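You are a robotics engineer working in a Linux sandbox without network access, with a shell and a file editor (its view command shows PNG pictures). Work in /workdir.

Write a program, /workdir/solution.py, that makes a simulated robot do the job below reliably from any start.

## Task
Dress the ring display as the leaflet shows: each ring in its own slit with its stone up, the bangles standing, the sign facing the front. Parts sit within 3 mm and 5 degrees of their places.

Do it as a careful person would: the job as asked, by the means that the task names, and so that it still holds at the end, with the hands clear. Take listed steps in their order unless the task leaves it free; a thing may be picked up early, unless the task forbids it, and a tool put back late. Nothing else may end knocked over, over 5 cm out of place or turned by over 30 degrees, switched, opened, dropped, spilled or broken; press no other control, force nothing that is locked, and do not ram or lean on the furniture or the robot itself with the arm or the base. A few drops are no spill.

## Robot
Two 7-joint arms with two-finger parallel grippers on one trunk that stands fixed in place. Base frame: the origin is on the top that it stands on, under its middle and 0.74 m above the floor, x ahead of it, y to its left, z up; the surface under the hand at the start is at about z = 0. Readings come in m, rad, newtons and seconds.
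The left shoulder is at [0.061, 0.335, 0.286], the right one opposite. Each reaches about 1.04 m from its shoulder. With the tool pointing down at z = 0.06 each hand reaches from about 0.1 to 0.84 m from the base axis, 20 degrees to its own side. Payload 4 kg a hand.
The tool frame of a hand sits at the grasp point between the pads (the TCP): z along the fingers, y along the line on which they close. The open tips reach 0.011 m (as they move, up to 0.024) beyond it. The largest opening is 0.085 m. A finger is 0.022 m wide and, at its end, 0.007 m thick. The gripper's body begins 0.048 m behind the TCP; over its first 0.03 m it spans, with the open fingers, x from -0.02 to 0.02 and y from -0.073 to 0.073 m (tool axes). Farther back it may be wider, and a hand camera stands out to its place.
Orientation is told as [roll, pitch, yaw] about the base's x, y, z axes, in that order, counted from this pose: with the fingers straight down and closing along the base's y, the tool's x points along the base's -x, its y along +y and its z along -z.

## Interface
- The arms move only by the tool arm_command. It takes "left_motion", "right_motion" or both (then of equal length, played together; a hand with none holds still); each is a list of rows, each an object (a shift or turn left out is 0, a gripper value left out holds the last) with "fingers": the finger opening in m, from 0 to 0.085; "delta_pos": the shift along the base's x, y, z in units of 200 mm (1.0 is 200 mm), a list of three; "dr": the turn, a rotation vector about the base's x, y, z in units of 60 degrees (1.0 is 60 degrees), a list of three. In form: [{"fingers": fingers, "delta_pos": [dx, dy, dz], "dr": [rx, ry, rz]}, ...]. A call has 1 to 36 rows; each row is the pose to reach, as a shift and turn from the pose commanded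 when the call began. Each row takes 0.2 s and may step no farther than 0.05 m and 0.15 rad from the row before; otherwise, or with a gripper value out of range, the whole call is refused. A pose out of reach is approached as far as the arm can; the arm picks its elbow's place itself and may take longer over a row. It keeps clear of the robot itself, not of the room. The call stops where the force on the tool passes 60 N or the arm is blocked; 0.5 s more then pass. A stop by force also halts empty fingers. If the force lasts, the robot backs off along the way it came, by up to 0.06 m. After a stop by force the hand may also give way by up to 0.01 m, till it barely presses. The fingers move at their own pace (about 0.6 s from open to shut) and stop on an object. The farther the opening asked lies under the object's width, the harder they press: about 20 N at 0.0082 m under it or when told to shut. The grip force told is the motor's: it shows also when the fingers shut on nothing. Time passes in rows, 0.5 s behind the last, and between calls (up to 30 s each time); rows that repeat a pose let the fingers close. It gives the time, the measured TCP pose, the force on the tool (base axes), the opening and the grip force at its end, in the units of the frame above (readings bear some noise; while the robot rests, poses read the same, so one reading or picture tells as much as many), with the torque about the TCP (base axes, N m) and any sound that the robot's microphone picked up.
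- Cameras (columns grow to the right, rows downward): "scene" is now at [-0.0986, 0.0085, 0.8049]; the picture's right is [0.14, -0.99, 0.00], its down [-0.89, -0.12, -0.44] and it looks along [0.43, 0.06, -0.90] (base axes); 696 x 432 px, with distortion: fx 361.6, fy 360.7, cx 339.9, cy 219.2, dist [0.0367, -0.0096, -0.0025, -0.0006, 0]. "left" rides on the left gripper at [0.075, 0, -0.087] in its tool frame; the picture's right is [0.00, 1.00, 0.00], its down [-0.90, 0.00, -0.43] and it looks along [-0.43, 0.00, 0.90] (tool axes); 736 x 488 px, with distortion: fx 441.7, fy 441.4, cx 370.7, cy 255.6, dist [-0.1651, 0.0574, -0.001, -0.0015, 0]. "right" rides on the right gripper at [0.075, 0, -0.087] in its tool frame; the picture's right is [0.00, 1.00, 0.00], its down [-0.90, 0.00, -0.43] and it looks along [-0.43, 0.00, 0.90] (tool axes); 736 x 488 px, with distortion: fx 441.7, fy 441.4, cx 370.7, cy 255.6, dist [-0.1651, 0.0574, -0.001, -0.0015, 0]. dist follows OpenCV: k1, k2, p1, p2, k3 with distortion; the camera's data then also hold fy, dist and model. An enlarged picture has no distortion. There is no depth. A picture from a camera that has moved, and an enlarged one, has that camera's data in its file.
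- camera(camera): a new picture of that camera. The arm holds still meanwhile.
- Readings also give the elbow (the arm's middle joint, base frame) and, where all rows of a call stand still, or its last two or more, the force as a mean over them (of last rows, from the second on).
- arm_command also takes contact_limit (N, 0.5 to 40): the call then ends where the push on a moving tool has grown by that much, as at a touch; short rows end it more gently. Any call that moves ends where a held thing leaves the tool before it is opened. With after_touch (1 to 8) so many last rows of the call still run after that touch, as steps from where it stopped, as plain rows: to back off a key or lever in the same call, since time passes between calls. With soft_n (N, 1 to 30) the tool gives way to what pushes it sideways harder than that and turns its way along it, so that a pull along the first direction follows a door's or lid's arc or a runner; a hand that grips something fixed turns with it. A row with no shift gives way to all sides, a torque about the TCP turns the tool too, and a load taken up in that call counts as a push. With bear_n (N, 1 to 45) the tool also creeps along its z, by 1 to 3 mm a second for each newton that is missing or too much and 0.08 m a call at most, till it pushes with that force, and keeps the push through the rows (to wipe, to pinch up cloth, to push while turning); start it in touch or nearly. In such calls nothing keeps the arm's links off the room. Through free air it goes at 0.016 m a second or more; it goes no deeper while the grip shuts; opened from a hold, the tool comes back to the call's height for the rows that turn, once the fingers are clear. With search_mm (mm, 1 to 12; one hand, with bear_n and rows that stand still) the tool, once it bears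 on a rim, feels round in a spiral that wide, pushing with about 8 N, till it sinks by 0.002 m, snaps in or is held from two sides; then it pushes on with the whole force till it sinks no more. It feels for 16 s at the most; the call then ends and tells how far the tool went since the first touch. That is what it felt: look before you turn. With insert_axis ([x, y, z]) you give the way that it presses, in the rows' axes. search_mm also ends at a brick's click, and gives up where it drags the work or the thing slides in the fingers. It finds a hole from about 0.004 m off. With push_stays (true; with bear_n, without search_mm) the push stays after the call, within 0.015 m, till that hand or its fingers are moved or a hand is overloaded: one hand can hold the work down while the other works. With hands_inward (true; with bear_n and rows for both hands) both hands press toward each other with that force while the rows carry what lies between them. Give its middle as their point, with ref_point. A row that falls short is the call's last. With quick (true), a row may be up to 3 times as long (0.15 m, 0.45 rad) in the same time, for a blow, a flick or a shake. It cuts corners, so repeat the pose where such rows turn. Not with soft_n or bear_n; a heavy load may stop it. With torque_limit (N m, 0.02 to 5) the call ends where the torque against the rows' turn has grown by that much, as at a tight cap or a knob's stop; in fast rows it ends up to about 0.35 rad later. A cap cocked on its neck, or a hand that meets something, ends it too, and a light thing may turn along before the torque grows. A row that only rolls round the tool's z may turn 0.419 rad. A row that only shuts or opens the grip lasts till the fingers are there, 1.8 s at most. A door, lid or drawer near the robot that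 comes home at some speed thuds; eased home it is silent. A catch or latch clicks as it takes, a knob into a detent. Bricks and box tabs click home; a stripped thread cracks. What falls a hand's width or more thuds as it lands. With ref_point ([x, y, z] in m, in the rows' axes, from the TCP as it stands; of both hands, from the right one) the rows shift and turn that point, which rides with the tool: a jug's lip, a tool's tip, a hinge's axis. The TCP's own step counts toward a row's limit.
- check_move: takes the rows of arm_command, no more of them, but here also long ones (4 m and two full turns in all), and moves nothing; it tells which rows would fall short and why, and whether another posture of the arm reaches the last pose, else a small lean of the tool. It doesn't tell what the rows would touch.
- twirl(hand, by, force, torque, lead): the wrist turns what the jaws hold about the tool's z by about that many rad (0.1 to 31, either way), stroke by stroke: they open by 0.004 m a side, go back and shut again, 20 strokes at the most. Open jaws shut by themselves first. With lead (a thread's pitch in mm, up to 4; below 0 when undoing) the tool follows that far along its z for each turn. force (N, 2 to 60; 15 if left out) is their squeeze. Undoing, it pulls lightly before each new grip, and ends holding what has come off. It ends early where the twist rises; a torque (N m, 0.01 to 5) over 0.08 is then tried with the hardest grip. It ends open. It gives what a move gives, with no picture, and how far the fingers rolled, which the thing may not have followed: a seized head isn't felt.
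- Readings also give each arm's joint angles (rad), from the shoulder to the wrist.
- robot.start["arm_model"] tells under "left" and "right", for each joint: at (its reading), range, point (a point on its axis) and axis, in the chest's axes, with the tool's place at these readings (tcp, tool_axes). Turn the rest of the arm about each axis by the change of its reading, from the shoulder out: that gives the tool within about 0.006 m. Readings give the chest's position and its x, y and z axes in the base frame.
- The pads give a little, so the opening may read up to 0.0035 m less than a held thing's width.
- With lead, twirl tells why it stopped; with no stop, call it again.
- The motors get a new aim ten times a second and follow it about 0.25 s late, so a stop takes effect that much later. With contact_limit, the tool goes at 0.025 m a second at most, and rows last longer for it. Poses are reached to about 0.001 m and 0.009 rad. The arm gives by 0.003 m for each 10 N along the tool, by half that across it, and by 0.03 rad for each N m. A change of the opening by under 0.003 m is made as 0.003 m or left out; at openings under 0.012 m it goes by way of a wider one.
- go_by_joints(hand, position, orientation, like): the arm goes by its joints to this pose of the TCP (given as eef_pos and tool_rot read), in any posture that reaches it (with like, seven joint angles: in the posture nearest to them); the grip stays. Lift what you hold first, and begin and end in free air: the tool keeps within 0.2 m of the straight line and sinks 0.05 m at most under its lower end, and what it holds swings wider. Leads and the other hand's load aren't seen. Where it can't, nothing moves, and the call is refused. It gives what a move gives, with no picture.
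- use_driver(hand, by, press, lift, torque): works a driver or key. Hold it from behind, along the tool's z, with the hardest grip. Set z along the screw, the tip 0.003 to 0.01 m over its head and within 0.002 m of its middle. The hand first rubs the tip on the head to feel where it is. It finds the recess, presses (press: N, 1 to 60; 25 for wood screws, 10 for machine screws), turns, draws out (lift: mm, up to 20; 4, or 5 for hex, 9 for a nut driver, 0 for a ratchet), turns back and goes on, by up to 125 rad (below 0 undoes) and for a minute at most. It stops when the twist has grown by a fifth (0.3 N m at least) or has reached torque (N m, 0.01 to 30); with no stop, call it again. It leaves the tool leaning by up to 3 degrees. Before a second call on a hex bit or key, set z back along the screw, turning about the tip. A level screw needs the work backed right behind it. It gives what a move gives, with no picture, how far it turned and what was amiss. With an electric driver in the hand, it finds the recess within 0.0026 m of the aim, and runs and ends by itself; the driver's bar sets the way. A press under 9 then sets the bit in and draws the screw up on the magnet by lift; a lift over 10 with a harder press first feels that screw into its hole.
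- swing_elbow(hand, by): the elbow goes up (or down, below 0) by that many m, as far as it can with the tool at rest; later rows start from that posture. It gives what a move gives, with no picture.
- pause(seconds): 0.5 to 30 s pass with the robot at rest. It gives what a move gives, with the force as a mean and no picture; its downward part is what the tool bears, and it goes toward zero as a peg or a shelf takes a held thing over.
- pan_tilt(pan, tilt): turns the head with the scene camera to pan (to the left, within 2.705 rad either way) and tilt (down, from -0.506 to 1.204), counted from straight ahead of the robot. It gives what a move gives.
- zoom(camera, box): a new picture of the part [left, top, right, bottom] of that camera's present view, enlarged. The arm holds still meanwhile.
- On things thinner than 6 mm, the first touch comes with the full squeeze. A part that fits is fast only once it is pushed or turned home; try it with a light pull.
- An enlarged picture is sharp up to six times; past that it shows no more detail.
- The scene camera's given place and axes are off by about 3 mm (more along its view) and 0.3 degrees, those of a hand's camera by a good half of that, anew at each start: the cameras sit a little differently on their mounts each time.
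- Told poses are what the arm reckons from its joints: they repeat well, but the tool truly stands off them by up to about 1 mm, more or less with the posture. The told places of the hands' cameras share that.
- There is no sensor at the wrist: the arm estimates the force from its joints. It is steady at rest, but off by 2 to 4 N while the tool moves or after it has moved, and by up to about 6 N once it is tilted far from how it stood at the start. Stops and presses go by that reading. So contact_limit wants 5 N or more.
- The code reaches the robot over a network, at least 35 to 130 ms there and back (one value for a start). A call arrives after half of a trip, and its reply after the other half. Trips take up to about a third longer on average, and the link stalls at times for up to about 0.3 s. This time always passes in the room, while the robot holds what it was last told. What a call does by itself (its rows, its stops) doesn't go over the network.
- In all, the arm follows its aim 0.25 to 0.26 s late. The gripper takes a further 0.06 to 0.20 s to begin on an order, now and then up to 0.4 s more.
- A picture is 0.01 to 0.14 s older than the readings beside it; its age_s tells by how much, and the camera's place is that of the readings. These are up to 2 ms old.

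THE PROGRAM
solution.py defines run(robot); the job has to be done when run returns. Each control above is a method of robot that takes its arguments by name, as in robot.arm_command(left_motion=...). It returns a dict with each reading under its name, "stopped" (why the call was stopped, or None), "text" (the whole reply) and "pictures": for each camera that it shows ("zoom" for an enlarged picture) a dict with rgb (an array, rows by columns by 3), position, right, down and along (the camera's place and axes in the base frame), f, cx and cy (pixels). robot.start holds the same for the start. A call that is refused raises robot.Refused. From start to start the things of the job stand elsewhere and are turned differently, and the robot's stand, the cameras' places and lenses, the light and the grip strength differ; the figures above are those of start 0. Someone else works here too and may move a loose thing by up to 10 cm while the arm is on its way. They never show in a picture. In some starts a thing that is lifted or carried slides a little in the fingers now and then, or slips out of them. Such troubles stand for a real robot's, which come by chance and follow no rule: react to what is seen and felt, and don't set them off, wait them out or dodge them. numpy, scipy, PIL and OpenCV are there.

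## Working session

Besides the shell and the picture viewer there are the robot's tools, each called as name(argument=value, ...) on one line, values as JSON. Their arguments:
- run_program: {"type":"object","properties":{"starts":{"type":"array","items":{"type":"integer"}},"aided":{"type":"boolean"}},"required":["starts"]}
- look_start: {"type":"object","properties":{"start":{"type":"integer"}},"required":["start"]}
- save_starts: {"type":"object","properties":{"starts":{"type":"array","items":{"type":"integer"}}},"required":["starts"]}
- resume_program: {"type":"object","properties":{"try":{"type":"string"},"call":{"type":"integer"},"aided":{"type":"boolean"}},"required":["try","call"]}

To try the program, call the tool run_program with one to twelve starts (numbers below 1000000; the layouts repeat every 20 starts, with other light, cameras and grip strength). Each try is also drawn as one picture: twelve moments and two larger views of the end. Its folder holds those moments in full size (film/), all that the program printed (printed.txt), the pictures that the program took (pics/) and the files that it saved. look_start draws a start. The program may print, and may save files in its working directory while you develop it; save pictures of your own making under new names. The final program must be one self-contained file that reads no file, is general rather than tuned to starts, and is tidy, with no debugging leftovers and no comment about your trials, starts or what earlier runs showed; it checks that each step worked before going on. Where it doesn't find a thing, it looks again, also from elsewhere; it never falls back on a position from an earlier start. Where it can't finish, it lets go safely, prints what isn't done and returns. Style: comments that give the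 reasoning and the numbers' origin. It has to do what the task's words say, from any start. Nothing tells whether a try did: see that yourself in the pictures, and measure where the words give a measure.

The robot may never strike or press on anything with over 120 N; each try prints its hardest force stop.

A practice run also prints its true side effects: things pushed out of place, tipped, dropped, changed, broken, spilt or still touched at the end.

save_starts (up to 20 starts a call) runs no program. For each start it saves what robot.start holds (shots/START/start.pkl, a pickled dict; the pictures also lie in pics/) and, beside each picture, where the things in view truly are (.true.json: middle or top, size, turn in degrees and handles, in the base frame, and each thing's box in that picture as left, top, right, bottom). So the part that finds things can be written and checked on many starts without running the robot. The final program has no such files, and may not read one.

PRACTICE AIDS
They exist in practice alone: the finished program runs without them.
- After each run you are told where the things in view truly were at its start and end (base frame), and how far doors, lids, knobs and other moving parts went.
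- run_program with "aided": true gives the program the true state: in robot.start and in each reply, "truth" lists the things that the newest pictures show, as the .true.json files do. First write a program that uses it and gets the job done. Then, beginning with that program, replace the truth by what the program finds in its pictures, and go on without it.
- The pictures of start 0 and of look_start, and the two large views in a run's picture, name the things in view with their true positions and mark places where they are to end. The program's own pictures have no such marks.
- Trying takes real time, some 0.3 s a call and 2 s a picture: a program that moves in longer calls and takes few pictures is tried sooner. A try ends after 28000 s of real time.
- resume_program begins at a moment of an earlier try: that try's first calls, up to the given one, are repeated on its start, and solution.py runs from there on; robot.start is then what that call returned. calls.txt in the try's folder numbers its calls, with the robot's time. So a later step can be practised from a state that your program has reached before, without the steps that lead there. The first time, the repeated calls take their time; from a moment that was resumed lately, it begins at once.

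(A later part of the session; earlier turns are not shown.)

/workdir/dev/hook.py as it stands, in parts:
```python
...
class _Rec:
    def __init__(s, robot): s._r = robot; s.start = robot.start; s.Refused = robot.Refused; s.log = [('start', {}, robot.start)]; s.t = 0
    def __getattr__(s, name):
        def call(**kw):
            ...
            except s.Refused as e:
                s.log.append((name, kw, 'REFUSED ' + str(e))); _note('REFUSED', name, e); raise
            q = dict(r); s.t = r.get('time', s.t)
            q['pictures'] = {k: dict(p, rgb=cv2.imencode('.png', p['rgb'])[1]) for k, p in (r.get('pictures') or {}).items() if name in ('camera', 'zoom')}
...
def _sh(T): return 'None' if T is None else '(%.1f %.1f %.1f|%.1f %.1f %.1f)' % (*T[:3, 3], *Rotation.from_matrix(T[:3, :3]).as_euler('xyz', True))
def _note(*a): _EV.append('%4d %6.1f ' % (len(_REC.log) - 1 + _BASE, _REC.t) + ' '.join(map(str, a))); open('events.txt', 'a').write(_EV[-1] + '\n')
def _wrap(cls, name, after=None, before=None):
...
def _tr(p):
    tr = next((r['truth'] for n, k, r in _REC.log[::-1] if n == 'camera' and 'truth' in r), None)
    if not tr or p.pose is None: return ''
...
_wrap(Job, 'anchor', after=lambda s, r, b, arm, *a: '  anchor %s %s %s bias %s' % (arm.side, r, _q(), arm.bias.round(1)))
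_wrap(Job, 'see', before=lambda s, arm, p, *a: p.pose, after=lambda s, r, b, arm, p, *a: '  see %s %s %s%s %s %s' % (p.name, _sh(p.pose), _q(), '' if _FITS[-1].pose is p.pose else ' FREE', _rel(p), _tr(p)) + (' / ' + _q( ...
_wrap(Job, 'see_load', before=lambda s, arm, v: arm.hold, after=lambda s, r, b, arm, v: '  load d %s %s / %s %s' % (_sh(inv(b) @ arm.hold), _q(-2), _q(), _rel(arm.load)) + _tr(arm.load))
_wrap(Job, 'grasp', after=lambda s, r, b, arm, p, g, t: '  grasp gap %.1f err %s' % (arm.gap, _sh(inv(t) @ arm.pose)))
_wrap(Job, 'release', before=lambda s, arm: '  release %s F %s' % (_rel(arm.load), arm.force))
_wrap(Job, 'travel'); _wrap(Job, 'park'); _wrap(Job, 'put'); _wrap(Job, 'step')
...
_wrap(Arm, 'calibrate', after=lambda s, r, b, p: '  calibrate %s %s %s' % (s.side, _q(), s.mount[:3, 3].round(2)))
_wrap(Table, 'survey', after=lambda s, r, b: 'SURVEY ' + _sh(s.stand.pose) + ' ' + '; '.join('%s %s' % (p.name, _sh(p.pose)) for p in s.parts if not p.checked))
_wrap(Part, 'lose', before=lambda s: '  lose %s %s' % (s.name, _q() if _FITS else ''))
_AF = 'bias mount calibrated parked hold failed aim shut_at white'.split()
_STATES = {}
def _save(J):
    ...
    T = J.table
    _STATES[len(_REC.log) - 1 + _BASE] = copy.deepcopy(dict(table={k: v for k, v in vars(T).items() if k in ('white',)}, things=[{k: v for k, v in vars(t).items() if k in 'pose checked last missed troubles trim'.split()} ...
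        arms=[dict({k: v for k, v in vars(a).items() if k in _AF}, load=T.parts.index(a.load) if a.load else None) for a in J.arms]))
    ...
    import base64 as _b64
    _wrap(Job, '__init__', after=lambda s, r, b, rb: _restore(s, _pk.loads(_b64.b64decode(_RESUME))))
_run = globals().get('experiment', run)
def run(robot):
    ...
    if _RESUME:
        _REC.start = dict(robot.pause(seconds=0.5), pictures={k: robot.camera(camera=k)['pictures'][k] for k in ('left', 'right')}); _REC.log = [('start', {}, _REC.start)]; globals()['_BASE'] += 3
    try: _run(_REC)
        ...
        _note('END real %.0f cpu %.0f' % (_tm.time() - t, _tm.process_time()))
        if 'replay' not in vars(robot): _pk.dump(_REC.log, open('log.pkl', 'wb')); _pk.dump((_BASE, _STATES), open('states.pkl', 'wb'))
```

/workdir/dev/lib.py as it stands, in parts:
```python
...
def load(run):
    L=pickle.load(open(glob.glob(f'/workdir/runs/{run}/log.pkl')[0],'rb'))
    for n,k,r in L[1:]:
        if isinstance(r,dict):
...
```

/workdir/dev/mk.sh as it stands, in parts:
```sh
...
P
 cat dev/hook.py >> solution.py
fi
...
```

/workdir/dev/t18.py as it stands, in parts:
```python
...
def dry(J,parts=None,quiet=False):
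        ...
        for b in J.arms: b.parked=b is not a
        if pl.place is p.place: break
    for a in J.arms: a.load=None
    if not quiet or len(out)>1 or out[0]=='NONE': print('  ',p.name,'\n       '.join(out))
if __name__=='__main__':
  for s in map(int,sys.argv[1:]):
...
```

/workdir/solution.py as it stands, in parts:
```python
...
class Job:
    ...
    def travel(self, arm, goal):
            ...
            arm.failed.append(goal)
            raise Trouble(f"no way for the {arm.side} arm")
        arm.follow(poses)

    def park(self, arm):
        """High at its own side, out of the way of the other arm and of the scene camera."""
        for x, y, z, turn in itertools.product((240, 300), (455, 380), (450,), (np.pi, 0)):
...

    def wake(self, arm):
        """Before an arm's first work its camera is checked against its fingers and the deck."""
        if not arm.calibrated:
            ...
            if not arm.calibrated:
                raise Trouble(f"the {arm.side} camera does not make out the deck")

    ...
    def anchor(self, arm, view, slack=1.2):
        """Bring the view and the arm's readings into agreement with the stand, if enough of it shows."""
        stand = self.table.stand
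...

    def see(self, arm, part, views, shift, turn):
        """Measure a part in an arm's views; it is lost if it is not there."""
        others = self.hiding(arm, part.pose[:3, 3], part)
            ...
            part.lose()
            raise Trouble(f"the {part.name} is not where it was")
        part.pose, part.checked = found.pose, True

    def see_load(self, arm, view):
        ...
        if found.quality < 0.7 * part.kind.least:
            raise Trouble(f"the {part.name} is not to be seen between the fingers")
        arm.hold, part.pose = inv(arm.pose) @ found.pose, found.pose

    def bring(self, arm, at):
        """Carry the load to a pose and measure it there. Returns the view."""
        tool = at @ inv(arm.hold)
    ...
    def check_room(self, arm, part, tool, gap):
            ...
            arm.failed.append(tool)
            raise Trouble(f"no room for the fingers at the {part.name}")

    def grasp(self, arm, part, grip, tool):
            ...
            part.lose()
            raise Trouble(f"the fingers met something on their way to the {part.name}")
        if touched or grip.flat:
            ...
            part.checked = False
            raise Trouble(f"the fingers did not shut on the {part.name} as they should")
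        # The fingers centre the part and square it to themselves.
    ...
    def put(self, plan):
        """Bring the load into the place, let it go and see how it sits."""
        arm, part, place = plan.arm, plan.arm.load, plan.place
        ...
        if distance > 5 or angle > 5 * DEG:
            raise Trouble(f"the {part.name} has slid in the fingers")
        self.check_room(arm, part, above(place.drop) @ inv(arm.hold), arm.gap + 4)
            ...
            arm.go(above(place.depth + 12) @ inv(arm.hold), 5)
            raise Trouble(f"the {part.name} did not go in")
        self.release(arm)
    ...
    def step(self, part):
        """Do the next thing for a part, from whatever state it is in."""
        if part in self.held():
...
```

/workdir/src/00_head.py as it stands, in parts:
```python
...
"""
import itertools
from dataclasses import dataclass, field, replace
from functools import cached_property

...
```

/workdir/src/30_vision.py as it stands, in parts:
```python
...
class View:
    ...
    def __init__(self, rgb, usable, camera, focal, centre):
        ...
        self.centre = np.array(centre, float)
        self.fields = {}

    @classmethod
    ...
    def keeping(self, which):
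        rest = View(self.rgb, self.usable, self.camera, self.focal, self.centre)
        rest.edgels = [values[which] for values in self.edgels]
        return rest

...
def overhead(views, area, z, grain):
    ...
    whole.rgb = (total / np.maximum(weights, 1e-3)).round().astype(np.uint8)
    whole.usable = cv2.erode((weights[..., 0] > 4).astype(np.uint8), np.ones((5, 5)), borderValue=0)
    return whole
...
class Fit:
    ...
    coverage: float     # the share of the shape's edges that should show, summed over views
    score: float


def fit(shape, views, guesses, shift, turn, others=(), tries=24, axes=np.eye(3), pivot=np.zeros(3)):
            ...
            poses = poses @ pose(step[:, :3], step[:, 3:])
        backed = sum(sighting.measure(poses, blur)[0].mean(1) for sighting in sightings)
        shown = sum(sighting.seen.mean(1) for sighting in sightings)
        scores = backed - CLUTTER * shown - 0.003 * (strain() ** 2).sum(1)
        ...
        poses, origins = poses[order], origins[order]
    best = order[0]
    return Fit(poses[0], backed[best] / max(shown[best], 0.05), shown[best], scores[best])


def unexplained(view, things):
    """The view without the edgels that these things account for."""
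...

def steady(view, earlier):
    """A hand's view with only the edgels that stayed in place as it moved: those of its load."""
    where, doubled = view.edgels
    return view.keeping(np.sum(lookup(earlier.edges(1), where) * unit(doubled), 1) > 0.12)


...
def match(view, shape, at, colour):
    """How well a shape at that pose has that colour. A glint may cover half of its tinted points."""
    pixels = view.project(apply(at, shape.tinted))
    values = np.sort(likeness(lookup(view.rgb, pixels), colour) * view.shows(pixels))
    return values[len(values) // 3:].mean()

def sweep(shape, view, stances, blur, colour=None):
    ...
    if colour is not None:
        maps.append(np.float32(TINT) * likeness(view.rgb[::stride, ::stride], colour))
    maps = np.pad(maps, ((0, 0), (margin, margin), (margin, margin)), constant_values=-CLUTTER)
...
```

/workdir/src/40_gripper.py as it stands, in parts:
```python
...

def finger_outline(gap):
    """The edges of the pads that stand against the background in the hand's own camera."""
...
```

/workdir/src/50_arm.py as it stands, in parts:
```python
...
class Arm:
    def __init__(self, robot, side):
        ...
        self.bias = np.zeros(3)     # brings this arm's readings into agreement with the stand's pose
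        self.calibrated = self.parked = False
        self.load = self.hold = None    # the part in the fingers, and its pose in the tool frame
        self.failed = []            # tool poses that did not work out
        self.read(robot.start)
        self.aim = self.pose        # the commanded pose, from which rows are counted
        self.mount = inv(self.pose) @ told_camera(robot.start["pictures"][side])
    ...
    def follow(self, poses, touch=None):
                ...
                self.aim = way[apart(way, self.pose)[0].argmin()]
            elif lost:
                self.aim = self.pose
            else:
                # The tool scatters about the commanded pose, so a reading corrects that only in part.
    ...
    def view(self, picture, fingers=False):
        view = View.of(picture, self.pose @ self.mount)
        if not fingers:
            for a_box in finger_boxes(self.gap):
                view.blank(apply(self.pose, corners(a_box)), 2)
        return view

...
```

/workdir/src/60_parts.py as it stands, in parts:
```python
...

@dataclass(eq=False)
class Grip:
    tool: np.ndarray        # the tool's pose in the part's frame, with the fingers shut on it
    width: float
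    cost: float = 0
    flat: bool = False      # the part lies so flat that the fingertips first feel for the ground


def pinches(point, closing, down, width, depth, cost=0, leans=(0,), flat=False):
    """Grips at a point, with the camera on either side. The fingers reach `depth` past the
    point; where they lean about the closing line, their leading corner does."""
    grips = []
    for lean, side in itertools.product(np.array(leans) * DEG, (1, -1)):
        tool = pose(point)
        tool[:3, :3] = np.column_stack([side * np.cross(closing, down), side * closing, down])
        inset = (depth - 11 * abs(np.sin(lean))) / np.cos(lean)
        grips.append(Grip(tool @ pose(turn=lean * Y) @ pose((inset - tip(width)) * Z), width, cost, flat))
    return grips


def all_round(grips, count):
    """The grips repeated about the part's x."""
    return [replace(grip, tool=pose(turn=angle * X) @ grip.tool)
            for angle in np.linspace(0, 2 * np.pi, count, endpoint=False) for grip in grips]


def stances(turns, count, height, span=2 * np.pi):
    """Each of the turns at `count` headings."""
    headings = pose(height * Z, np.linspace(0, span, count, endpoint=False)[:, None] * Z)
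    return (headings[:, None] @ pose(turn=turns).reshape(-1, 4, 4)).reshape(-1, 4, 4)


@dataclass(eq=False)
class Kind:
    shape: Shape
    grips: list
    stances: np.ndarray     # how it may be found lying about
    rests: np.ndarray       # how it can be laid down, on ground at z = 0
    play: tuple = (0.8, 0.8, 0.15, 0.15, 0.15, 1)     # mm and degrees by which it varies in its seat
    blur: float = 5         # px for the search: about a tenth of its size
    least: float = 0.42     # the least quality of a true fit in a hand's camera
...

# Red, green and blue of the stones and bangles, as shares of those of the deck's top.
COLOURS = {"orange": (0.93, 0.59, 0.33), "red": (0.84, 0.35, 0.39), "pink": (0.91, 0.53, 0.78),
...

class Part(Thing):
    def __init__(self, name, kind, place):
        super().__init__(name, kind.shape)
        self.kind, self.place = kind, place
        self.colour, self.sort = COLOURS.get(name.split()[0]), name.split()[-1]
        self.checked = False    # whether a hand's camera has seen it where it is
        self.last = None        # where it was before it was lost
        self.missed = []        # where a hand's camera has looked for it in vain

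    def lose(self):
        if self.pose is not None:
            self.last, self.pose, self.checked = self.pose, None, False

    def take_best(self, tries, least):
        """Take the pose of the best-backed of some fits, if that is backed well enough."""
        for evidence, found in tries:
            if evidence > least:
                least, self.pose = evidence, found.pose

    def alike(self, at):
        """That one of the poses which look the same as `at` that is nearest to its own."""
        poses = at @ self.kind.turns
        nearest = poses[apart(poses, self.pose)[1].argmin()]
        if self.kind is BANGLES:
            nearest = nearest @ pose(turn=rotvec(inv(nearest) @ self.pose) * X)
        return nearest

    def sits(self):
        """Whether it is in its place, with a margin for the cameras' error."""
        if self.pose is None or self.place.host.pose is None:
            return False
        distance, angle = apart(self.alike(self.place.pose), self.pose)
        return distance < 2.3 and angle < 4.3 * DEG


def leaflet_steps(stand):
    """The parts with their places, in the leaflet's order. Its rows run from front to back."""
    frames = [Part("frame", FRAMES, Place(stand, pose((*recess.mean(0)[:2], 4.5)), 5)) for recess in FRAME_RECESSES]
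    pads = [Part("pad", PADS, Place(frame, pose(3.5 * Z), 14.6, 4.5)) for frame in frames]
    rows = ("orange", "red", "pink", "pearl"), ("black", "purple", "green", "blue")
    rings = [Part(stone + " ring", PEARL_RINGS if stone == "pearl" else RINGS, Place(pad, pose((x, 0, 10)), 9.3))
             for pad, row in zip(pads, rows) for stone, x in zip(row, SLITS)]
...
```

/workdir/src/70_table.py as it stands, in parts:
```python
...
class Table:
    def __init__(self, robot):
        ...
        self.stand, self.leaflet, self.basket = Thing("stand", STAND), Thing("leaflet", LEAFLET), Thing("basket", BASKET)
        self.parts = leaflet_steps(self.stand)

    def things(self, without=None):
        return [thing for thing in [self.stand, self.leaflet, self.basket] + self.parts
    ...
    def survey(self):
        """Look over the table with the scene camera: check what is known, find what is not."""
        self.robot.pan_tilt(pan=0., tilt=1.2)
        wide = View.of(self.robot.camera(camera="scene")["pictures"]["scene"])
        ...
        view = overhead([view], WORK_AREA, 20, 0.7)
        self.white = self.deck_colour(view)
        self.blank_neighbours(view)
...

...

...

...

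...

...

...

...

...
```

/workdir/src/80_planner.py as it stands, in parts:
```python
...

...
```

```bash
cd /workdir && python - <<'E'
def sub(f,a,b):
    s=open(f).read(); assert a in s,(f,a); open(f,'w').write(s.replace(a,b,1))
f='src/30_vision.py'
sub(f,"        self.fields = {}\n","        self.white = None   # the colour that the deck's top has for this camera\n        self.fields = {}\n")
sub(f,"        rest.edgels = [values[which] for values in self.edgels]\n","        rest.edgels, rest.white = [values[which] for values in self.edgels], self.white\n")
sub(f,"    whole.usable = cv2.erode((weights","    whole.white = views[0].white\n    whole.usable = cv2.erode((weights")
sub(f,'''    """How well a shape at that pose has that colour. A glint may cover half of its tinted points."""
    pixels = view.project(apply(at, shape.tinted))
    values = np.sort(likeness(lookup(view.rgb, pixels), colour) * view.shows(pixels))
''','''    """How well a shape at that pose has that colour. A glint may cover some of its tinted points."""
    pixels = view.project(apply(at, shape.tinted))
    values = np.sort(likeness(lookup(view.rgb, pixels), view.white * colour) * view.shows(pixels))
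''')
sub(f,"likeness(view.rgb[::stride, ::stride], colour))","likeness(view.rgb[::stride, ::stride], view.white * colour))")
f='src/70_table.py'
sub(f,"        self.white = self.deck_colour(view)\n","        view.white = self.deck_colour(view)\n")
sub(f,'''    def match(self, part, view, at):
        """How like the part's own the colour at that pose is."""
        return match(view, part.shape, at, self.white * part.colour) if part.colour else 1

''','')
sub(f,"(TINT * self.match(part, view, found.pose) if part.colour else 0)","TINT * part.match(view, found.pose)")
sub(f,"self.match(part, view, seat.pose)","part.match(view, seat.pose)")
sub(f,"                colour = self.white * part.colour if part.colour else None\n","")
sub(f,"part.kind.blur, colour)","part.kind.blur, part.colour)")
sub('src/60_parts.py',"    def lose(self):","    def match(self, view, at):\n        return match(view, self.shape, at, self.colour)\n\n    def lose(self):")
sub('src/60_parts.py',"COLOURS.get(name.split()[0])","COLOURS[name.split()[0]]")
E
cd dev; cat > t33.py <<'E'
from t18 import *
import copy
def fake2(L,i):
    Zs=[r for n,k,r in L[i:i+14] if n=='zoom']; sc=[r for n,k,r in L[i:] if n=='camera' and k['camera']=='scene'][0]
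    return types.SimpleNamespace(start=L[0][2],pan_tilt=lambda **k:0,camera=lambda **k:sc,zoom=lambda **k:Zs.pop(0))
def report(T,v):
    o=[]
    for p in T.parts:
        if p.pose is None: o.append(p.name+' LOST'); continue
        e,f=T.weigh(p,v,p.pose); o.append('%s %.2f/%.2f'%(p.name[:4],f.score,p.match(v,f.pose)))
    print('  true ',' '.join(o)); o=[]
    for k in (0,2,4,7,8,12,13,14,15):
        q=copy.copy(T.parts[k]); q.pose=None; best=[]; T.parts.append(q)
        q.take_best=lambda tries,least:best.extend(tries)
        lost=[p for p in T.parts[:-1] if p.pose is None]; P=T.parts; T.parts=[p for p in P if p not in lost]; S(T,v); T.parts=P[:-1]
        if best: e,f=max(best,key=lambda x:x[0]); o.append('%s %.2f/%.2f'%(q.name[:4],f.score,q.match(v,f.pose)))
    print('  false',' '.join(o))
S=Table.search; keep=[]; Table.search=lambda s,v:(keep.append(v),S(s,v))
if __name__=='__main__':
  for s in (24,31,34):
    T=Table(fake(s)); T.survey(); print(s); report(T,keep[-1])
  L=load('018_start0'); I=[i for i,(n,k,r) in enumerate(L) if n=='pan_tilt']
  T=Table(fake2(L,I[0])); T.survey()
  for p in T.parts[:3]: p.pose=p.place.pose
  T.parts[3].pose=None; T.robot=fake2(L,I[1]); T.survey(); print('018'); report(T,keep[-1])
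  v=keep[0]; print('empty recess',[(round(T.weigh(p,v,p.place.pose)[1].score,2),round(p.match(v,p.place.pose),2)) for p in T.parts[:2]+T.parts[12:13]+T.parts[15:]])
E
time python t33.py | sed 's/np.float..//g'
```

```text
24
  true  fram 0.35/0.99 fram 0.36/1.00 pad 0.40/1.00 pad 0.34/1.00 oran 0.20/0.93 red  0.17/0.95 pink 0.23/0.44 pear 0.14/1.00 blac 0.17/0.97 purp 0.16/0.93 gree 0.19/0.95 blue 0.24/0.95 bloc 0.40/1.00 gold 0.32/0.70 silv 0.33/0.70 sign 0.29/0.95
  false fram 0.09/0.84 pad -0.05/0.92 oran 0.11/0.00 pear 0.31/0.16 blac 0.09/0.88 bloc -0.04/0.71 gold 0.49/0.23 silv 0.39/0.85 sign 0.07/0.78
31
  true  fram 0.39/1.00 fram 0.28/0.98 pad 0.31/0.99 pad 0.31/0.95 oran 0.16/0.96 red  0.15/0.90 pink 0.08/0.97 pear 0.12/0.99 blac 0.15/0.96 purp 0.18/0.95 gree 0.18/0.92 blue 0.17/0.96 bloc 0.34/0.97 gold 0.28/0.66 silv 0.30/0.66 sign 0.27/0.93
  false fram 0.08/0.84 pad -0.13/0.80 oran 0.09/0.00 pear 0.18/0.97 blac 0.01/0.82 bloc -0.05/0.86 gold 0.37/0.19 silv 0.37/0.89 sign 0.09/0.83
34
  true  fram 0.40/1.00 fram 0.37/0.98 pad 0.33/1.00 pad 0.32/0.98 oran 0.16/0.93 red  0.08/0.94 pink 0.09/0.95 pear 0.15/0.98 blac 0.15/0.94 purp 0.13/0.92 gree 0.12/0.78 blue 0.16/0.94 bloc 0.28/1.00 gold 0.31/0.70 silv 0.30/0.70 sign 0.26/0.92
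  false fram 0.07/0.94 pad -0.09/0.90 oran 0.10/0.00 pear 0.19/0.49 blac -0.00/0.91 bloc -0.06/0.75 gold 0.30/0.20 silv 0.30/0.92 sign 0.07/0.81
018
  true  fram 0.19/0.94 fram 0.33/0.99 pad 0.33/0.97 pad 0.39/0.99 oran 0.17/0.94 red  0.13/0.93 pink 0.11/0.98 pear 0.15/0.99 blac 0.16/0.97 purp 0.16/0.94 gree 0.17/0.93 blue 0.15/0.93 bloc 0.36/0.99 gold 0.32/0.68 silv 0.31/0.71 sign 0.25/0.92
  false fram 0.04/0.99 pad -0.21/0.90 oran 0.17/0.00 pear 0.12/0.67 blac 0.10/0.66 bloc -0.20/0.84 gold 0.31/0.11 silv 0.31/0.85 sign 0.10/0.78
empty recess [((-0.0), (0.98)), ((-0.17), (0.58)), ((-0.13), (0.84)), ((-0.06), (0.62))]
real	2m35.587s
user	2m35.001s
sys	0m1.017s
```

```bash
cd /workdir/dev && cat > t34.py <<'E'
from t33 import *
T=Table(fake(24)); T.survey(); v=keep[-1]; items=[]
for k in (0,7,8,13,14,15):
    q=copy.copy(T.parts[k]); q.pose=None; best=[]; T.parts.append(q); q.take_best=lambda tries,least:best.extend(tries); S(T,v); T.parts.pop()
    e,f=max(best,key=lambda x:x[0]); print(q.name,show(f.pose),f.quality,f.coverage); items.append((q.shape,f.pose))
mont([draw(v,items,s=.8)],1)
E
python t34.py
```

```text
frame [ 251.92 -586.64    9.81    0.71    1.14   89.92] 0.42640593752517747 0.691358024691358
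pearl ring [ 118.78 -339.95    9.04    0.28   -0.89   31.01] 0.6697761811783164 0.8333333333333334
black ring [358.38 -26.07  14.69   0.59  58.31  -0.41] 0.4098649668693667 0.8275862068965517
gold bangle [ 164.46 -329.64   37.02  -30.21   -0.07  177.41] 0.7949313466872427 1.0
silver bangle [115.94 329.99  22.19  -0.15  -0.58 -32.59] 0.6883337495381164 1.0
sign [128.59 151.71  14.64   7.01  74.51   5.13] 0.3989129011898624 0.7391304347826086
```

View /workdir/v/a.png

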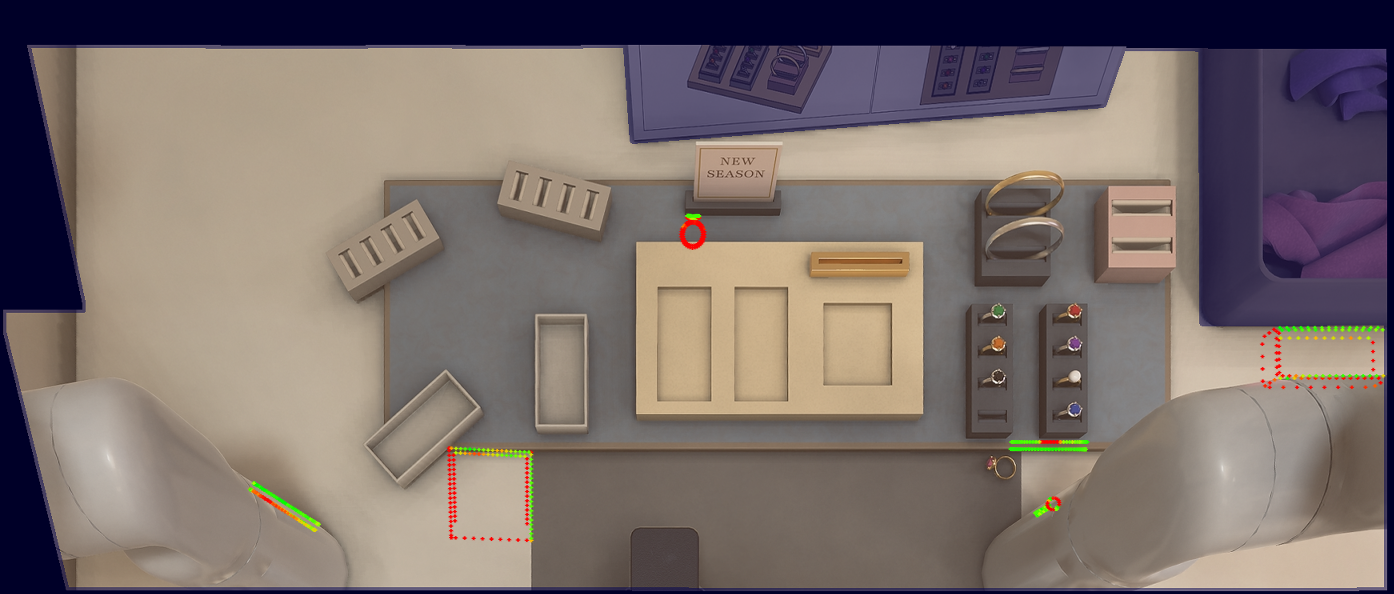

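```bash
cd /workdir && cp -r src /tmp/src_old && python - <<'E'
def sub(f,a,b):
    s=open(f).read(); assert a in s,(f,a); open(f,'w').write(s.replace(a,b,1))
f='src/30_vision.py'
sub(f,"    score: float\n","    variety: float      # 0 if all the support runs one way, as along some straight edge; 1 for a circle\n    score: float\n")
sub(f,"""        backed = sum(sighting.measure(poses, blur)[0].mean(1) for sighting in sightings)
""","""        supports = [sighting.measure(poses, blur)[0] for sighting in sightings]
        backed = sum(support.mean(1) for support in supports)
""")
sub(f,"""    best = order[0]
    return Fit(poses[0], backed[best] / max(shown[best], 0.05), shown[best], scores[best])
""","""    best = order[0]
    headings = sightings[0].drawn(poses[:1])[1][0] @ (1, 1j)
    variety = 1 - abs(supports[0][best] @ headings ** 2) / (supports[0][best].sum() + 1e-6)
    return Fit(poses[0], backed[best] / max(shown[best], 0.05), shown[best], variety, scores[best])
""")
sub(f,'''def steady(view, earlier):
    """A hand's view with only the edgels that stayed in place as it moved: those of its load."""
    where, doubled = view.edgels
    return view.keeping(np.sum(lookup(earlier.edges(1), where) * unit(doubled), 1) > 0.12)
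''','''def steady(view, earlier):
    """Which edgels of a view an earlier one has in the same place."""
    where, doubled = view.edgels
    return np.sum(lookup(earlier.edges(1), where) * unit(doubled), 1) > 0.12
''')
f='src/40_gripper.py'
sub(f,"def finger_outline(gap):",'''def finger_hulls(gap):
    """Points whose convex hulls cover the fingers. The pads' tips are rounded, radius 4.5."""
    boxes = finger_boxes(gap)
    pads = boxes[:, 1, 2] == tip(gap)
    return [corners(a_box) for a_box in boxes[~pads]] + [
        np.vstack([corners(pad + [(inset, 0, 0), (-inset, 0, -back)]) for inset, back in ((0, 4), (1.2, 1.2), (4, 0))])
        for pad in boxes[pads]]


def finger_outline(gap):''')
f='src/50_arm.py'
sub(f,"""            for a_box in finger_boxes(self.gap):
                view.blank(apply(self.pose, corners(a_box)), 2)
""","""            for hull in finger_hulls(self.gap):
                view.blank(apply(self.pose, hull), 1)
""")
sub(f,"        view = View.of(picture, self.pose @ self.mount)\n","        view = View.of(picture, self.pose @ self.mount)\n        view.white = self.white\n")
sub(f,"""        self.calibrated = self.parked = False
        self.load = self.hold = None    # the part in the fingers, and its pose in the tool frame
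""","""        self.parked = False
        self.white = None           # the deck's colour in this hand's camera, once that is calibrated
        self.load = self.hold = None    # the part in the fingers, and its pose in the tool frame
        self.shut_at = 0            # the opening at which they took it
""")
sub(f,"""            if lost:
                raise Trouble""","""            if lost:
                self.failed.append(leg[-1])
                raise Trouble""")

f='src/60_parts.py'
s=open(f).read()
a=s.index('@dataclass(eq=False)\nclass Kind'); b=s.index('# Red, green and blue')
s=s[:a]+'''@dataclass(eq=False)
class Kind:
    shape: Shape
    grips: list
    stances: np.ndarray     # how it may be found lying about
    rests: np.ndarray       # how it lies at rest, on ground at z = 0
    least: float            # the least quality of a true fit
    play: tuple = (0.8, 0.8, 0.15, 0.15, 0.15, 1)     # mm and degrees by which it varies in its seat
    rolls: tuple = (0,)     # degrees by which it may have rolled over in its seat
    blur: float = 5         # px for the search: about a tenth of its size
    homes: list = field(default_factory=list)       # its slots in the holders, on the stand
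    sunk: float = 0         # how deep it stands in these
    turns: np.ndarray = field(default_factory=lambda: pose(turn=[0 * Z, np.pi * Z]))    # that leave it alike


LEANS = (-36, -24, -12, 0, 12, 24, 36)


def box_kind(shape, least, grips):
    """Such parts lie level, or tilted across the board's edge."""
    half = -shape.bounds[0, 2]
    grips = grips + [grip.turned(np.pi * Z) for grip in grips if grip.cost]
    return Kind(shape, grips, stances(np.array([-13, 0, 13])[:, None] * DEG * X, 30, half + 7, np.pi),
                stances(0 * Z, 4, half, np.pi), least)


def ring_kind(shape, head, width):
    """A ring goes into its slit held by the head; the fingertips must end above the band's
    shoulders. Held near the camera's side of the fingers, it shows most of its band."""
    def on_head(closing, cost):
        return [Grip(grip.tool @ pose(aside * X), width, cost + abs(aside + 5) / 4 + abs(lean) / 12)
                for lean in LEANS for aside in (-5, 0, 7)
                for grip in pinches((head - 3.3) * Z, closing, -Z, width, 11 * abs(np.sin(lean * DEG)), leans=[lean])]

    grips = on_head(Y, 0) + on_head(X, 5)
    grips += [grip.turned(roll * DEG * X, head * Z, 3) for grip in grips if grip.cost < 1.5 for roll in (-10, 10)]
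    # A lying ring rests on its head and the far side of its band.
    slope = (width / 2 - 1.8) / (head + 10.3)
    lying = pose((1.55 + 10.3 * slope) * Z, (np.pi / 2 - slope) * Y)
    ahead, _, up = lying[:3, :3]
    flats = [Grip(grip.tool @ pose(aside * X), 20.6, abs(angle) / 15 + abs(aside) / 4, True)
             for grip in pinches(0 * Z, Y, -up, 20.6, 0) for angle in (0,) for aside in (-5, 0, 5)]
    flats = [Grip(grip.tool @ pose(aside * X), width, cost + abs(aside) / 4, True)
             for middle, closing, width, cost in ((-5 * ahead, Y, 20.6, 0), (3.2 * ahead, ahead, 27, 3))
             for grip in pinches(middle, closing, -up, width, 0) for aside in ((-7, 0, 7) if cost else (0,))]
    flats += [grip.turned(up * angle * DEG, 0 * Z, abs(angle) / 15) for grip in flats[:2] for angle in (-40, -20, 20, 40)]
    grips += flats + [grip.turned(np.pi * Z) for grip in flats]
    tilts = np.array([80, 55, 30])[:, None] * DEG * Y
    return Kind(shape, grips, np.vstack([stances(tilts, 24, 13), stances(0 * Z, 8, 25, np.pi)]),
                stances(0 * Z, 8, 0) @ lying, 0.22, (0.3, 0.3, 0.25, 8, 2, 1.5), (0, -22, 22, -46, 46, -70, 70),
                1.8, [holder + (x, 0, 1.5) for holder in RING_HOLDERS for x in HOLDER_SLITS], 9)


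FRAMES = box_kind(FRAME, 0.42,
                  [grip for x in (0, 15, 30) for grip in pinches((x, 0, 9.1), Y, -Z, 44.7, 10, x / 12, LEANS)]
                  + [grip for x in (0, 25) for grip in pinches((x, 21.3, 9.1), Y, -Z, 2.1, 10, 6 + x / 12, LEANS)]
                  + pinches((47.85, 0, 9.1), X, -Z, 2.1, 10, 7, LEANS[1:-1]))
PADS = box_kind(PAD, 0.52, [grip for x in (0, 15, 30) for grip in pinches((x, 0, 9), Y, -Z, 39, 7, x / 10, LEANS)])
BLOCKS = box_kind(BLOCK, 0.5,
                  [grip for x in (0, 12, 22) for grip in pinches((x, 0, 13), Y, -Z, 58, 14, x / 8, LEANS)]
                  + [grip for y in (0, 15) for grip in pinches((0, y, 13), X, -Z, 70, 14, 1 + y / 8, LEANS)])
RINGS, PEARL_RINGS = ring_kind(RING, 13.3, 12.4), ring_kind(PEARL_RING, 13.9, 10)
BANGLES = Kind(BANGLE,
               all_round(pinches(30.7 * Z, X, -Z, 6, 14), 24)
               + all_round([grip for down in (X, -X) for grip in pinches(-4 * Z, Y, down, 61.4, 0, flat=True)
                            + pinches(-29.7 * Z, Z, down, 2, 0, 3, flat=True)], 12),
               np.vstack([stances(np.pi / 2 * Y, 1, 10), stances([72 * DEG * Y, 55 * DEG * Y, 0 * Y], 12, 22)]),
               stances(np.pi / 2 * Y, 1, 3), 0.35, (0.4, 0.4, 0.3, 1, 2, 1.5), blur=3,
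               homes=[BANGLE_HOLDER + (x, 0, 20.3) for x in HOLDER_SLOTS], sunk=13,
               turns=(pose(turn=[0 * Z, np.pi * Z])[:, None]
                      @ pose(turn=np.arange(0, 360, 12)[:, None] * DEG * X)).reshape(-1, 4, 4))
FACE_UP_OR_DOWN = [np.pi / 2 * Y, -np.pi / 2 * Y]
SIGNS = Kind(SIGN,
             [grip for y in (-15, 0, 15) for grip in pinches((0, y, 37.5), X, -Z, 3, 18, abs(y) / 8, LEANS[1:-1])]
             + [grip for down in (X, -X) for grip in pinches(-5 * Z, Y, down, 70, 0, flat=True)
                + pinches(0 * Z, Z, down, 75, 0, 3, flat=True)],
             stances(FACE_UP_OR_DOWN + [72 * DEG * Y, -72 * DEG * Y], 36, 12), stances(FACE_UP_OR_DOWN, 8, 1.5),
             0.42, (0.4, 0.6, 0.2, 0.2, 3, 0.5), blur=3, homes=[SIGN_HOLDER + (0, 0, 22.5)], sunk=10,
             turns=np.eye(4)[None])

'''+s[b:]
s=s.replace('''    flats = [Grip(grip.tool @ pose(aside * X), 20.6, abs(angle) / 15 + abs(aside) / 4, True)
             for grip in pinches(0 * Z, Y, -up, 20.6, 0) for angle in (0,) for aside in (-5, 0, 5)]
''','')
s=s.replace('''first feel for the ground

''','''first feel for the ground

    def turned(self, turn, about=np.zeros(3), cost=0):
        return replace(self, tool=pose(about, turn) @ pose(-about) @ self.tool, cost=self.cost + cost)

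''',1)
s=s.replace('''    return [replace(grip, tool=pose(turn=angle * X) @ grip.tool)
            for angle in np.linspace(0, 2 * np.pi, count, endpoint=False) for grip in grips]''','''    return [grip.turned(angle * X) for angle in np.linspace(0, 2 * np.pi, count, endpoint=False) for grip in grips]''')
a=s.index('class Part(Thing)'); b=s.index('def leaflet_steps')
s=s[:a]+'''class Part(Thing):
    def __init__(self, name, kind, place):
        super().__init__(name, kind.shape)
        self.kind, self.place = kind, place
        self.colour, self.sort = COLOURS[name.split()[0]], name.split()[-1]
        self.done = False       # whether a hand's camera has seen it sit in its place
        self.tries = 0          # how often it has been taken up, or has given trouble
        self.last = None        # where it was before it was lost
        self.missed = []        # where a hand's camera has looked for it in vain

    def match(self, view, at):
        return match(view, self.shape, at, self.colour)

    def plausible(self, found, views):
        """Whether a fit is of this part rather than of clutter."""
        return (found.quality > self.kind.least and found.coverage > 0.15 and found.variety > 0.15
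                and max(self.match(view, found.pose) for view in views) > 0.25)

    def lose(self):
        if self.pose is not None:
            self.last, self.pose, self.done = self.pose, None, False

    def alike(self, at):
        """That one of the poses which look the same as `at` that is nearest to its own."""
        poses = at @ self.kind.turns
        nearest = poses[apart(poses, self.pose)[1].argmin()]
        if self.kind is BANGLES:
            nearest = nearest @ pose(turn=rotvec(inv(nearest) @ self.pose) * X)
        return nearest

    def seated(self, seat):
        """The poses in which it may stand in a seat."""
        return (seat if self.pose is None else self.alike(seat)) @ pose(turn=np.outer(self.kind.rolls, DEG * X))

    def sits(self):
        """Whether it is within the task's 3 mm and 5 degrees of its place, less the cameras' error.
        A ring settles in its slit rolled by up to 4.3 degrees, so tilt has little margin."""
        if self.place.host.pose is None:
            return False
        seat = self.alike(self.place.pose)
        shift, turn = (self.pose - seat)[:3, 3], rotvec(self.pose @ inv(seat))
        return (norm(shift) < 2.6 and abs(shift[2]) < 1.5 and abs(turn[2]) < 3 * DEG
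                and norm(turn[:2]) < min(4.7 + 0.15 * self.tries, 5.4) * DEG)


'''+s[b:]
s=s.replace("pose((x, 0, 10)), 9.3))","pose((x, 0, 10)), 9.3, 0.8))")
s=s.replace("# Red, green and blue of the stones and bangles, as","# Red, green and blue of the stones and the other parts, as")
open(f,'w').write(s)

f='src/70_table.py'
s=open(f).read()
s=s.replace("        self.parts = leaflet_steps(self.stand)\n","        self.parts = leaflet_steps(self.stand)\n        self.background = None      # the scene camera's first view, less the parts\n")
a=s.index("        for part in self.parts:\n            if part.pose is not None:\n                evidence"); b=s.index("    def find_neighbours")
s=s[:a]+'''        for part in self.parts:
            # A host is mostly hidden by what sits in it, but is vouched for by that too.
            if part.pose is not None and not any(other.done and other.place.host is part for other in self.parts):
                self.confirm(part, view)
        self.search(view, self.background)
        if self.background is None:
            self.background = unexplained(view, [part for part in self.parts if part.pose is not None])

    def confirm(self, part, view):
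        """A part that seems to have moved needs a closer look; one that is gone, a search."""
        evidence, found = self.weigh(part, view, part.pose, turn=5 * DEG)
        moved = norm(apply(found.pose - part.pose, part.shape.tinted), axis=1).mean()
        if found.coverage > 0.25 and (evidence == -np.inf or moved > 2.5):
            part.lose()

'''+s[b:]
a=s.index("    def weigh("); b=s.index("    def vacant")
s=s[:a]+'''    def weigh(self, part, view, guess, shift=0.8, turn=2 * DEG, tries=12, strict=True):
        """Fit a part near a guess, and tell how much speaks for its being there."""
        found = fit(part.shape, [view], guess, shift, turn, self.near(guess[:3, 3], part), tries)
        if strict and not part.plausible(found, [view]):
            return -np.inf, found
        doubt = 0.15 * sum(norm(found.pose[:3, 3] - at) < 12 for at in part.missed)
        return found.score * min(found.variety / 0.3, 1) + TINT * part.match(view, found.pose) - doubt, found

'''+s[b:]
s=s.replace("(host is self.stand or host.sits())","(host is self.stand or host.done)")
a=s.index("    def search(self"); b=s.index("    def rested")
s=s[:a]+'''    def search(self, view, background=None):
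        """Look for the lost parts in an overhead view: upright in the slots first, then anywhere."""
        def take_best(tries, least):
            evidence, found = max(tries, key=lambda one: one[0], default=(-np.inf, None))
            if evidence > least:
                part.pose = found.pose

        def in_seats(count):
            return [self.weigh(part, view, guess, turn=5 * DEG) for seat in self.seats(part)
                    for guess in part.seated(seat.pose)[:count] if part.match(view, guess) > 0.4]

        for part in self.parts:
            if part.pose is None and part.kind.homes:
                take_best(in_seats(1), 0.2)
        fresh = view if background is None else view.keeping(~steady(view, background))
        for part in self.parts:
            if part.pose is None:
                rest = unexplained(fresh, [thing for thing in [self.stand] + self.parts if thing.pose is not None])
                hints = sweep(part.shape, rest, part.kind.stances, part.kind.blur, part.colour)[:12]
                rough = [self.weigh(part, rest, self.rested(part, hint, view.eye), (3, 3, 1.5), 6 * DEG, strict=False)
                         for hint in hints]
                # A closer try at the first hint and at the best two of the rough fits.
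                rough = rough[:1] + sorted(rough[1:], key=lambda one: -one[0])[:2]
                tries = [self.weigh(part, rest, self.rested(part, found.pose, view.eye), (3, 3, 1.5), 8 * DEG, 60)
                         for _, found in rough]
                take_best([one for one in tries + in_seats(None) if self.vacant(part, one[1].pose)], 0.15)

    def ground(self, point):
        """The height of the table, the felt or the deck under a point."""
        enter, leave = ray_spans(apply(inv(self.stand.pose), point[None]), -Z[None], STAND.solids)
        return point[2] - enter[(leave > enter) & (leave > 0)].min(initial=point[2])

    def lying(self, part):
        """The pose nearest to the part's own in which it would lie at rest on the ground."""
        rests = (part.kind.rests[:1 + (part.kind is SIGNS), None] @ part.kind.turns).reshape(-1, 4, 4)
        ups = rests[:, 2, :3] @ part.pose[:3, :3].T
        rest = ups[:, 2].argmax()
        height = self.ground(part.pose[:3, 3] + 3 * Z) + rests[rest, 2, 3]
        return nudged(part.pose, (height - part.pose[2, 3]) * Z, swing(ups[rest], Z))

    def suited(self, part, grip):
        """The grip for the part as it lies now: a flat one is taken from straight above, on the ground."""
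        tool = part.pose @ grip.tool
        if not grip.flat or angle_between(tool[:3, 2], -Z) > 40 * DEG:
            return grip
        tips = tool @ pose(tip(grip.width) * Z)
        ground = max(self.ground(tips[:3, 3] + 4 * Z + side * grip.width / 2 * tips[:3, 1]) for side in (1, -1))
        tips = nudged(tips, (ground + 0.5 - tips[2, 3]) * Z, swing(tips[:3, 2], -Z))
        return replace(grip, tool=inv(part.pose) @ tips @ pose(-tip(grip.width) * Z))

'''+s[b:]
s=s.replace("part.kind.rests[:1 + (part.kind is SIGNS), None]","part.kind.rests[:, None]")
open(f,'w').write(s)

f='src/80_planner.py'
sub(f,"            grips = part.kind.grips\n","            grips = [self.table.suited(part, grip) for grip in part.kind.grips]\n")
sub(f,"        seconds = part.kind.grips\n","        seconds = [grip for grip in part.kind.grips if not grip.flat]\n")
s=open(f).read(); a=s.index("    def refuges")
s=s[:a]+'''    def open_spots(self, part):
        """The points on the felt that have most room round them."""
        spots = apply(self.table.stand.pose, grid(range(-50, 101, 25), range(-300, 301, 25), [FELT]))
        room = clearance(placed_boxes(pose(spots + 3 * Z), box(1, 1, 1)[None]), self.table.clutter(part), 110)
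        room -= 0.03 * norm(spots[:, :2] - HUB, axis=1)
        return spots[np.argsort(-room)[:3]]

    def refuges(self, part):
        """Where a part can wait: in a free slot of its holder, or lying in the open on the felt."""
        stand = self.table.stand
        slots = [seat for seat in self.table.seats(part) if seat.host is stand and part.kind.homes]
        spots = [inv(stand.pose) @ pose(spot) @ rest for spot in self.open_spots(part) for rest in part.kind.rests]
        return slots + [Place(stand, spot, cost=4) for spot in spots if self.table.vacant(part, stand.pose @ spot)]
'''
open(f,'w').write(s)
E
cat > src/90_job.py <<'E'
# ---------------------------------------------------------------- the job

TOUCH = 6       # N; the force reading wanders by up to 4 while the tool moves
PATIENCE = 7    # tries at one part before the others get their turn
ROUNDS = 3      # of such tries, before it is given up


class Job:
    def __init__(self, robot):
        self.table = Table(robot)
        self.arms = [Arm(robot, side) for side in ("left", "right")]
        self.planner = Planner(self.table, self.arms)
        self.fumbles = 0    # troubles in a row with something in the fingers

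    # ---- getting about

    def other(self, arm):
        return self.arms[arm is self.arms[0]]

    def obstacles(self, arm, without=None):
        other = self.other(arm)
        return np.vstack([self.table.obstacles(without or arm.load), placed_boxes(other.pose, hand_boxes(other.gap))])

    def travel(self, arm, *goals):
        """Go to the first of the goals to which there is a way."""
        for goal in goals:
            poses = arm.route(goal, self.obstacles(arm))
            if poses is not None:
                return arm.follow(poses)
            arm.failed.append(goal)
        if arm.aim[2, 3] < 200:
            # Backing out gives the next try more room to start from.
            arm.go(arm.aim @ pose(-25 * Z), 10, 2 * TOUCH)
        raise Trouble(f"no way for the {arm.side} arm")

    def park(self, arm):
        """High at its own side, out of the way of the other arm and of the scene camera."""
        if not arm.parked:
            self.travel(arm, *[pose((x, np.sign(arm.shoulder[1]) * y, 450), turn * Z) @ DOWN
                               for x in (240, 300) for y in (455, 380) for turn in (np.pi, 0)])
            arm.parked = True

    def calibrate(self, arm):
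        """Before an arm's first work its camera is checked against its fingers and the deck."""
        self.park(self.other(arm))
        arm.fingers(OPEN)
        self.travel(arm, *[self.table.stand.pose @ pose((x, 0, z), turn * Z) @ DOWN
                           for turn in (np.pi, 0) for x, z in ((-10, 75), (30, 110))])
        for gap in (OPEN, 60, 40):
            arm.fingers(gap)
            picture = arm.picture()
            if arm.calibrate(picture):
                break
        view = arm.view(picture)
        if not self.anchor(arm, view, 5):
            arm.go(nudged(arm.aim, (10, 10, 10)))
            raise Trouble(f"the {arm.side} camera does not make out the deck")
        arm.white = self.table.deck_colour(view)

    # ---- seeing

    def hiding(self, arm, part):
        """What may hide some of a part from an arm's camera."""
        other = self.other(arm)
        hand = [] if other.parked else [Thing("hand", Shape([BAND], finger_boxes(other.gap)), other.pose)]
        return self.table.near(part.pose[:3, 3], part) + hand

    def anchor(self, arm, view, slack=1.2):
        """Bring the view and the arm's readings into agreement with the stand, if enough of it shows."""
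        stand = self.table.stand
        others = [part for part in self.table.parts if part.pose is not None and apart(part.pose, arm.pose)[0] < 250]
        found = fit(STAND, [view], stand.pose, slack, 0.25 * DEG, others, tries=int(10 * slack))
        if found.quality < 0.45 or found.coverage < 0.08:
            return False
        correction = stand.pose @ inv(found.pose)
        view.camera = correction @ view.camera
        arm.shift((correction @ arm.pose - arm.pose)[:3, 3])
        return True

    def look(self, arm):
        view = arm.look()
        self.anchor(arm, view)
        return view

    def see(self, arm, part, views, shift, turn):
        """Measure a part in an arm's views; it is lost if it is not there."""
        others, kind = self.hiding(arm, part), part.kind
        fits = [fit(part.shape, views, part.pose, shift, turn, others, 60)]
        # A seat or the ground fixes a part better than a picture can, unless the picture speaks against that.
        seats = [seat.pose for seat in self.table.seats(part) if apart(seat.pose, part.pose)[0] < 6]
        if seats:
            fits.append(fit(part.shape, views, part.seated(seats[0]), kind.play[:3], np.array(kind.play[3:]) * DEG,
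                            others, 20, seats[0][:3, :3]))
        elif part not in self.held():
            lying = self.table.lying(part, fits[0].pose)
            distance, angle = apart(lying, fits[0].pose)
            if distance < 4 and angle < 15 * DEG:
                fits.append(fit(part.shape, views, lying, (2, 2, 0.4), np.array([0.7, 0.7, 4]) * DEG, others))
        found = fits[-1] if fits[-1].score > fits[0].score - 0.03 * len(views) else fits[0]
        if not part.plausible(found, views):
            part.missed.append(part.pose[:3, 3])
            part.lose()
            raise Trouble(f"the {part.name} is not where it was")
        part.pose = found.pose
        part.done = part.sits()

    def see_host(self, arm, host, view):
        """A host has some play in its own place, and is pushed about by what goes into it."""
        if host is not self.table.stand:
            found = fit(host.shape, [view], host.pose, (0.6, 0.6, 0.02), np.array([0.02, 0.02, 0.7]) * DEG,
                        self.hiding(arm, host))
            if found.coverage > 0.1 and found.quality > 0.8 * host.kind.least:
                host.pose = found.pose
            elif found.coverage > 0.3:
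                host.lose()
                raise Trouble(f"the {host.name} is not where it was")

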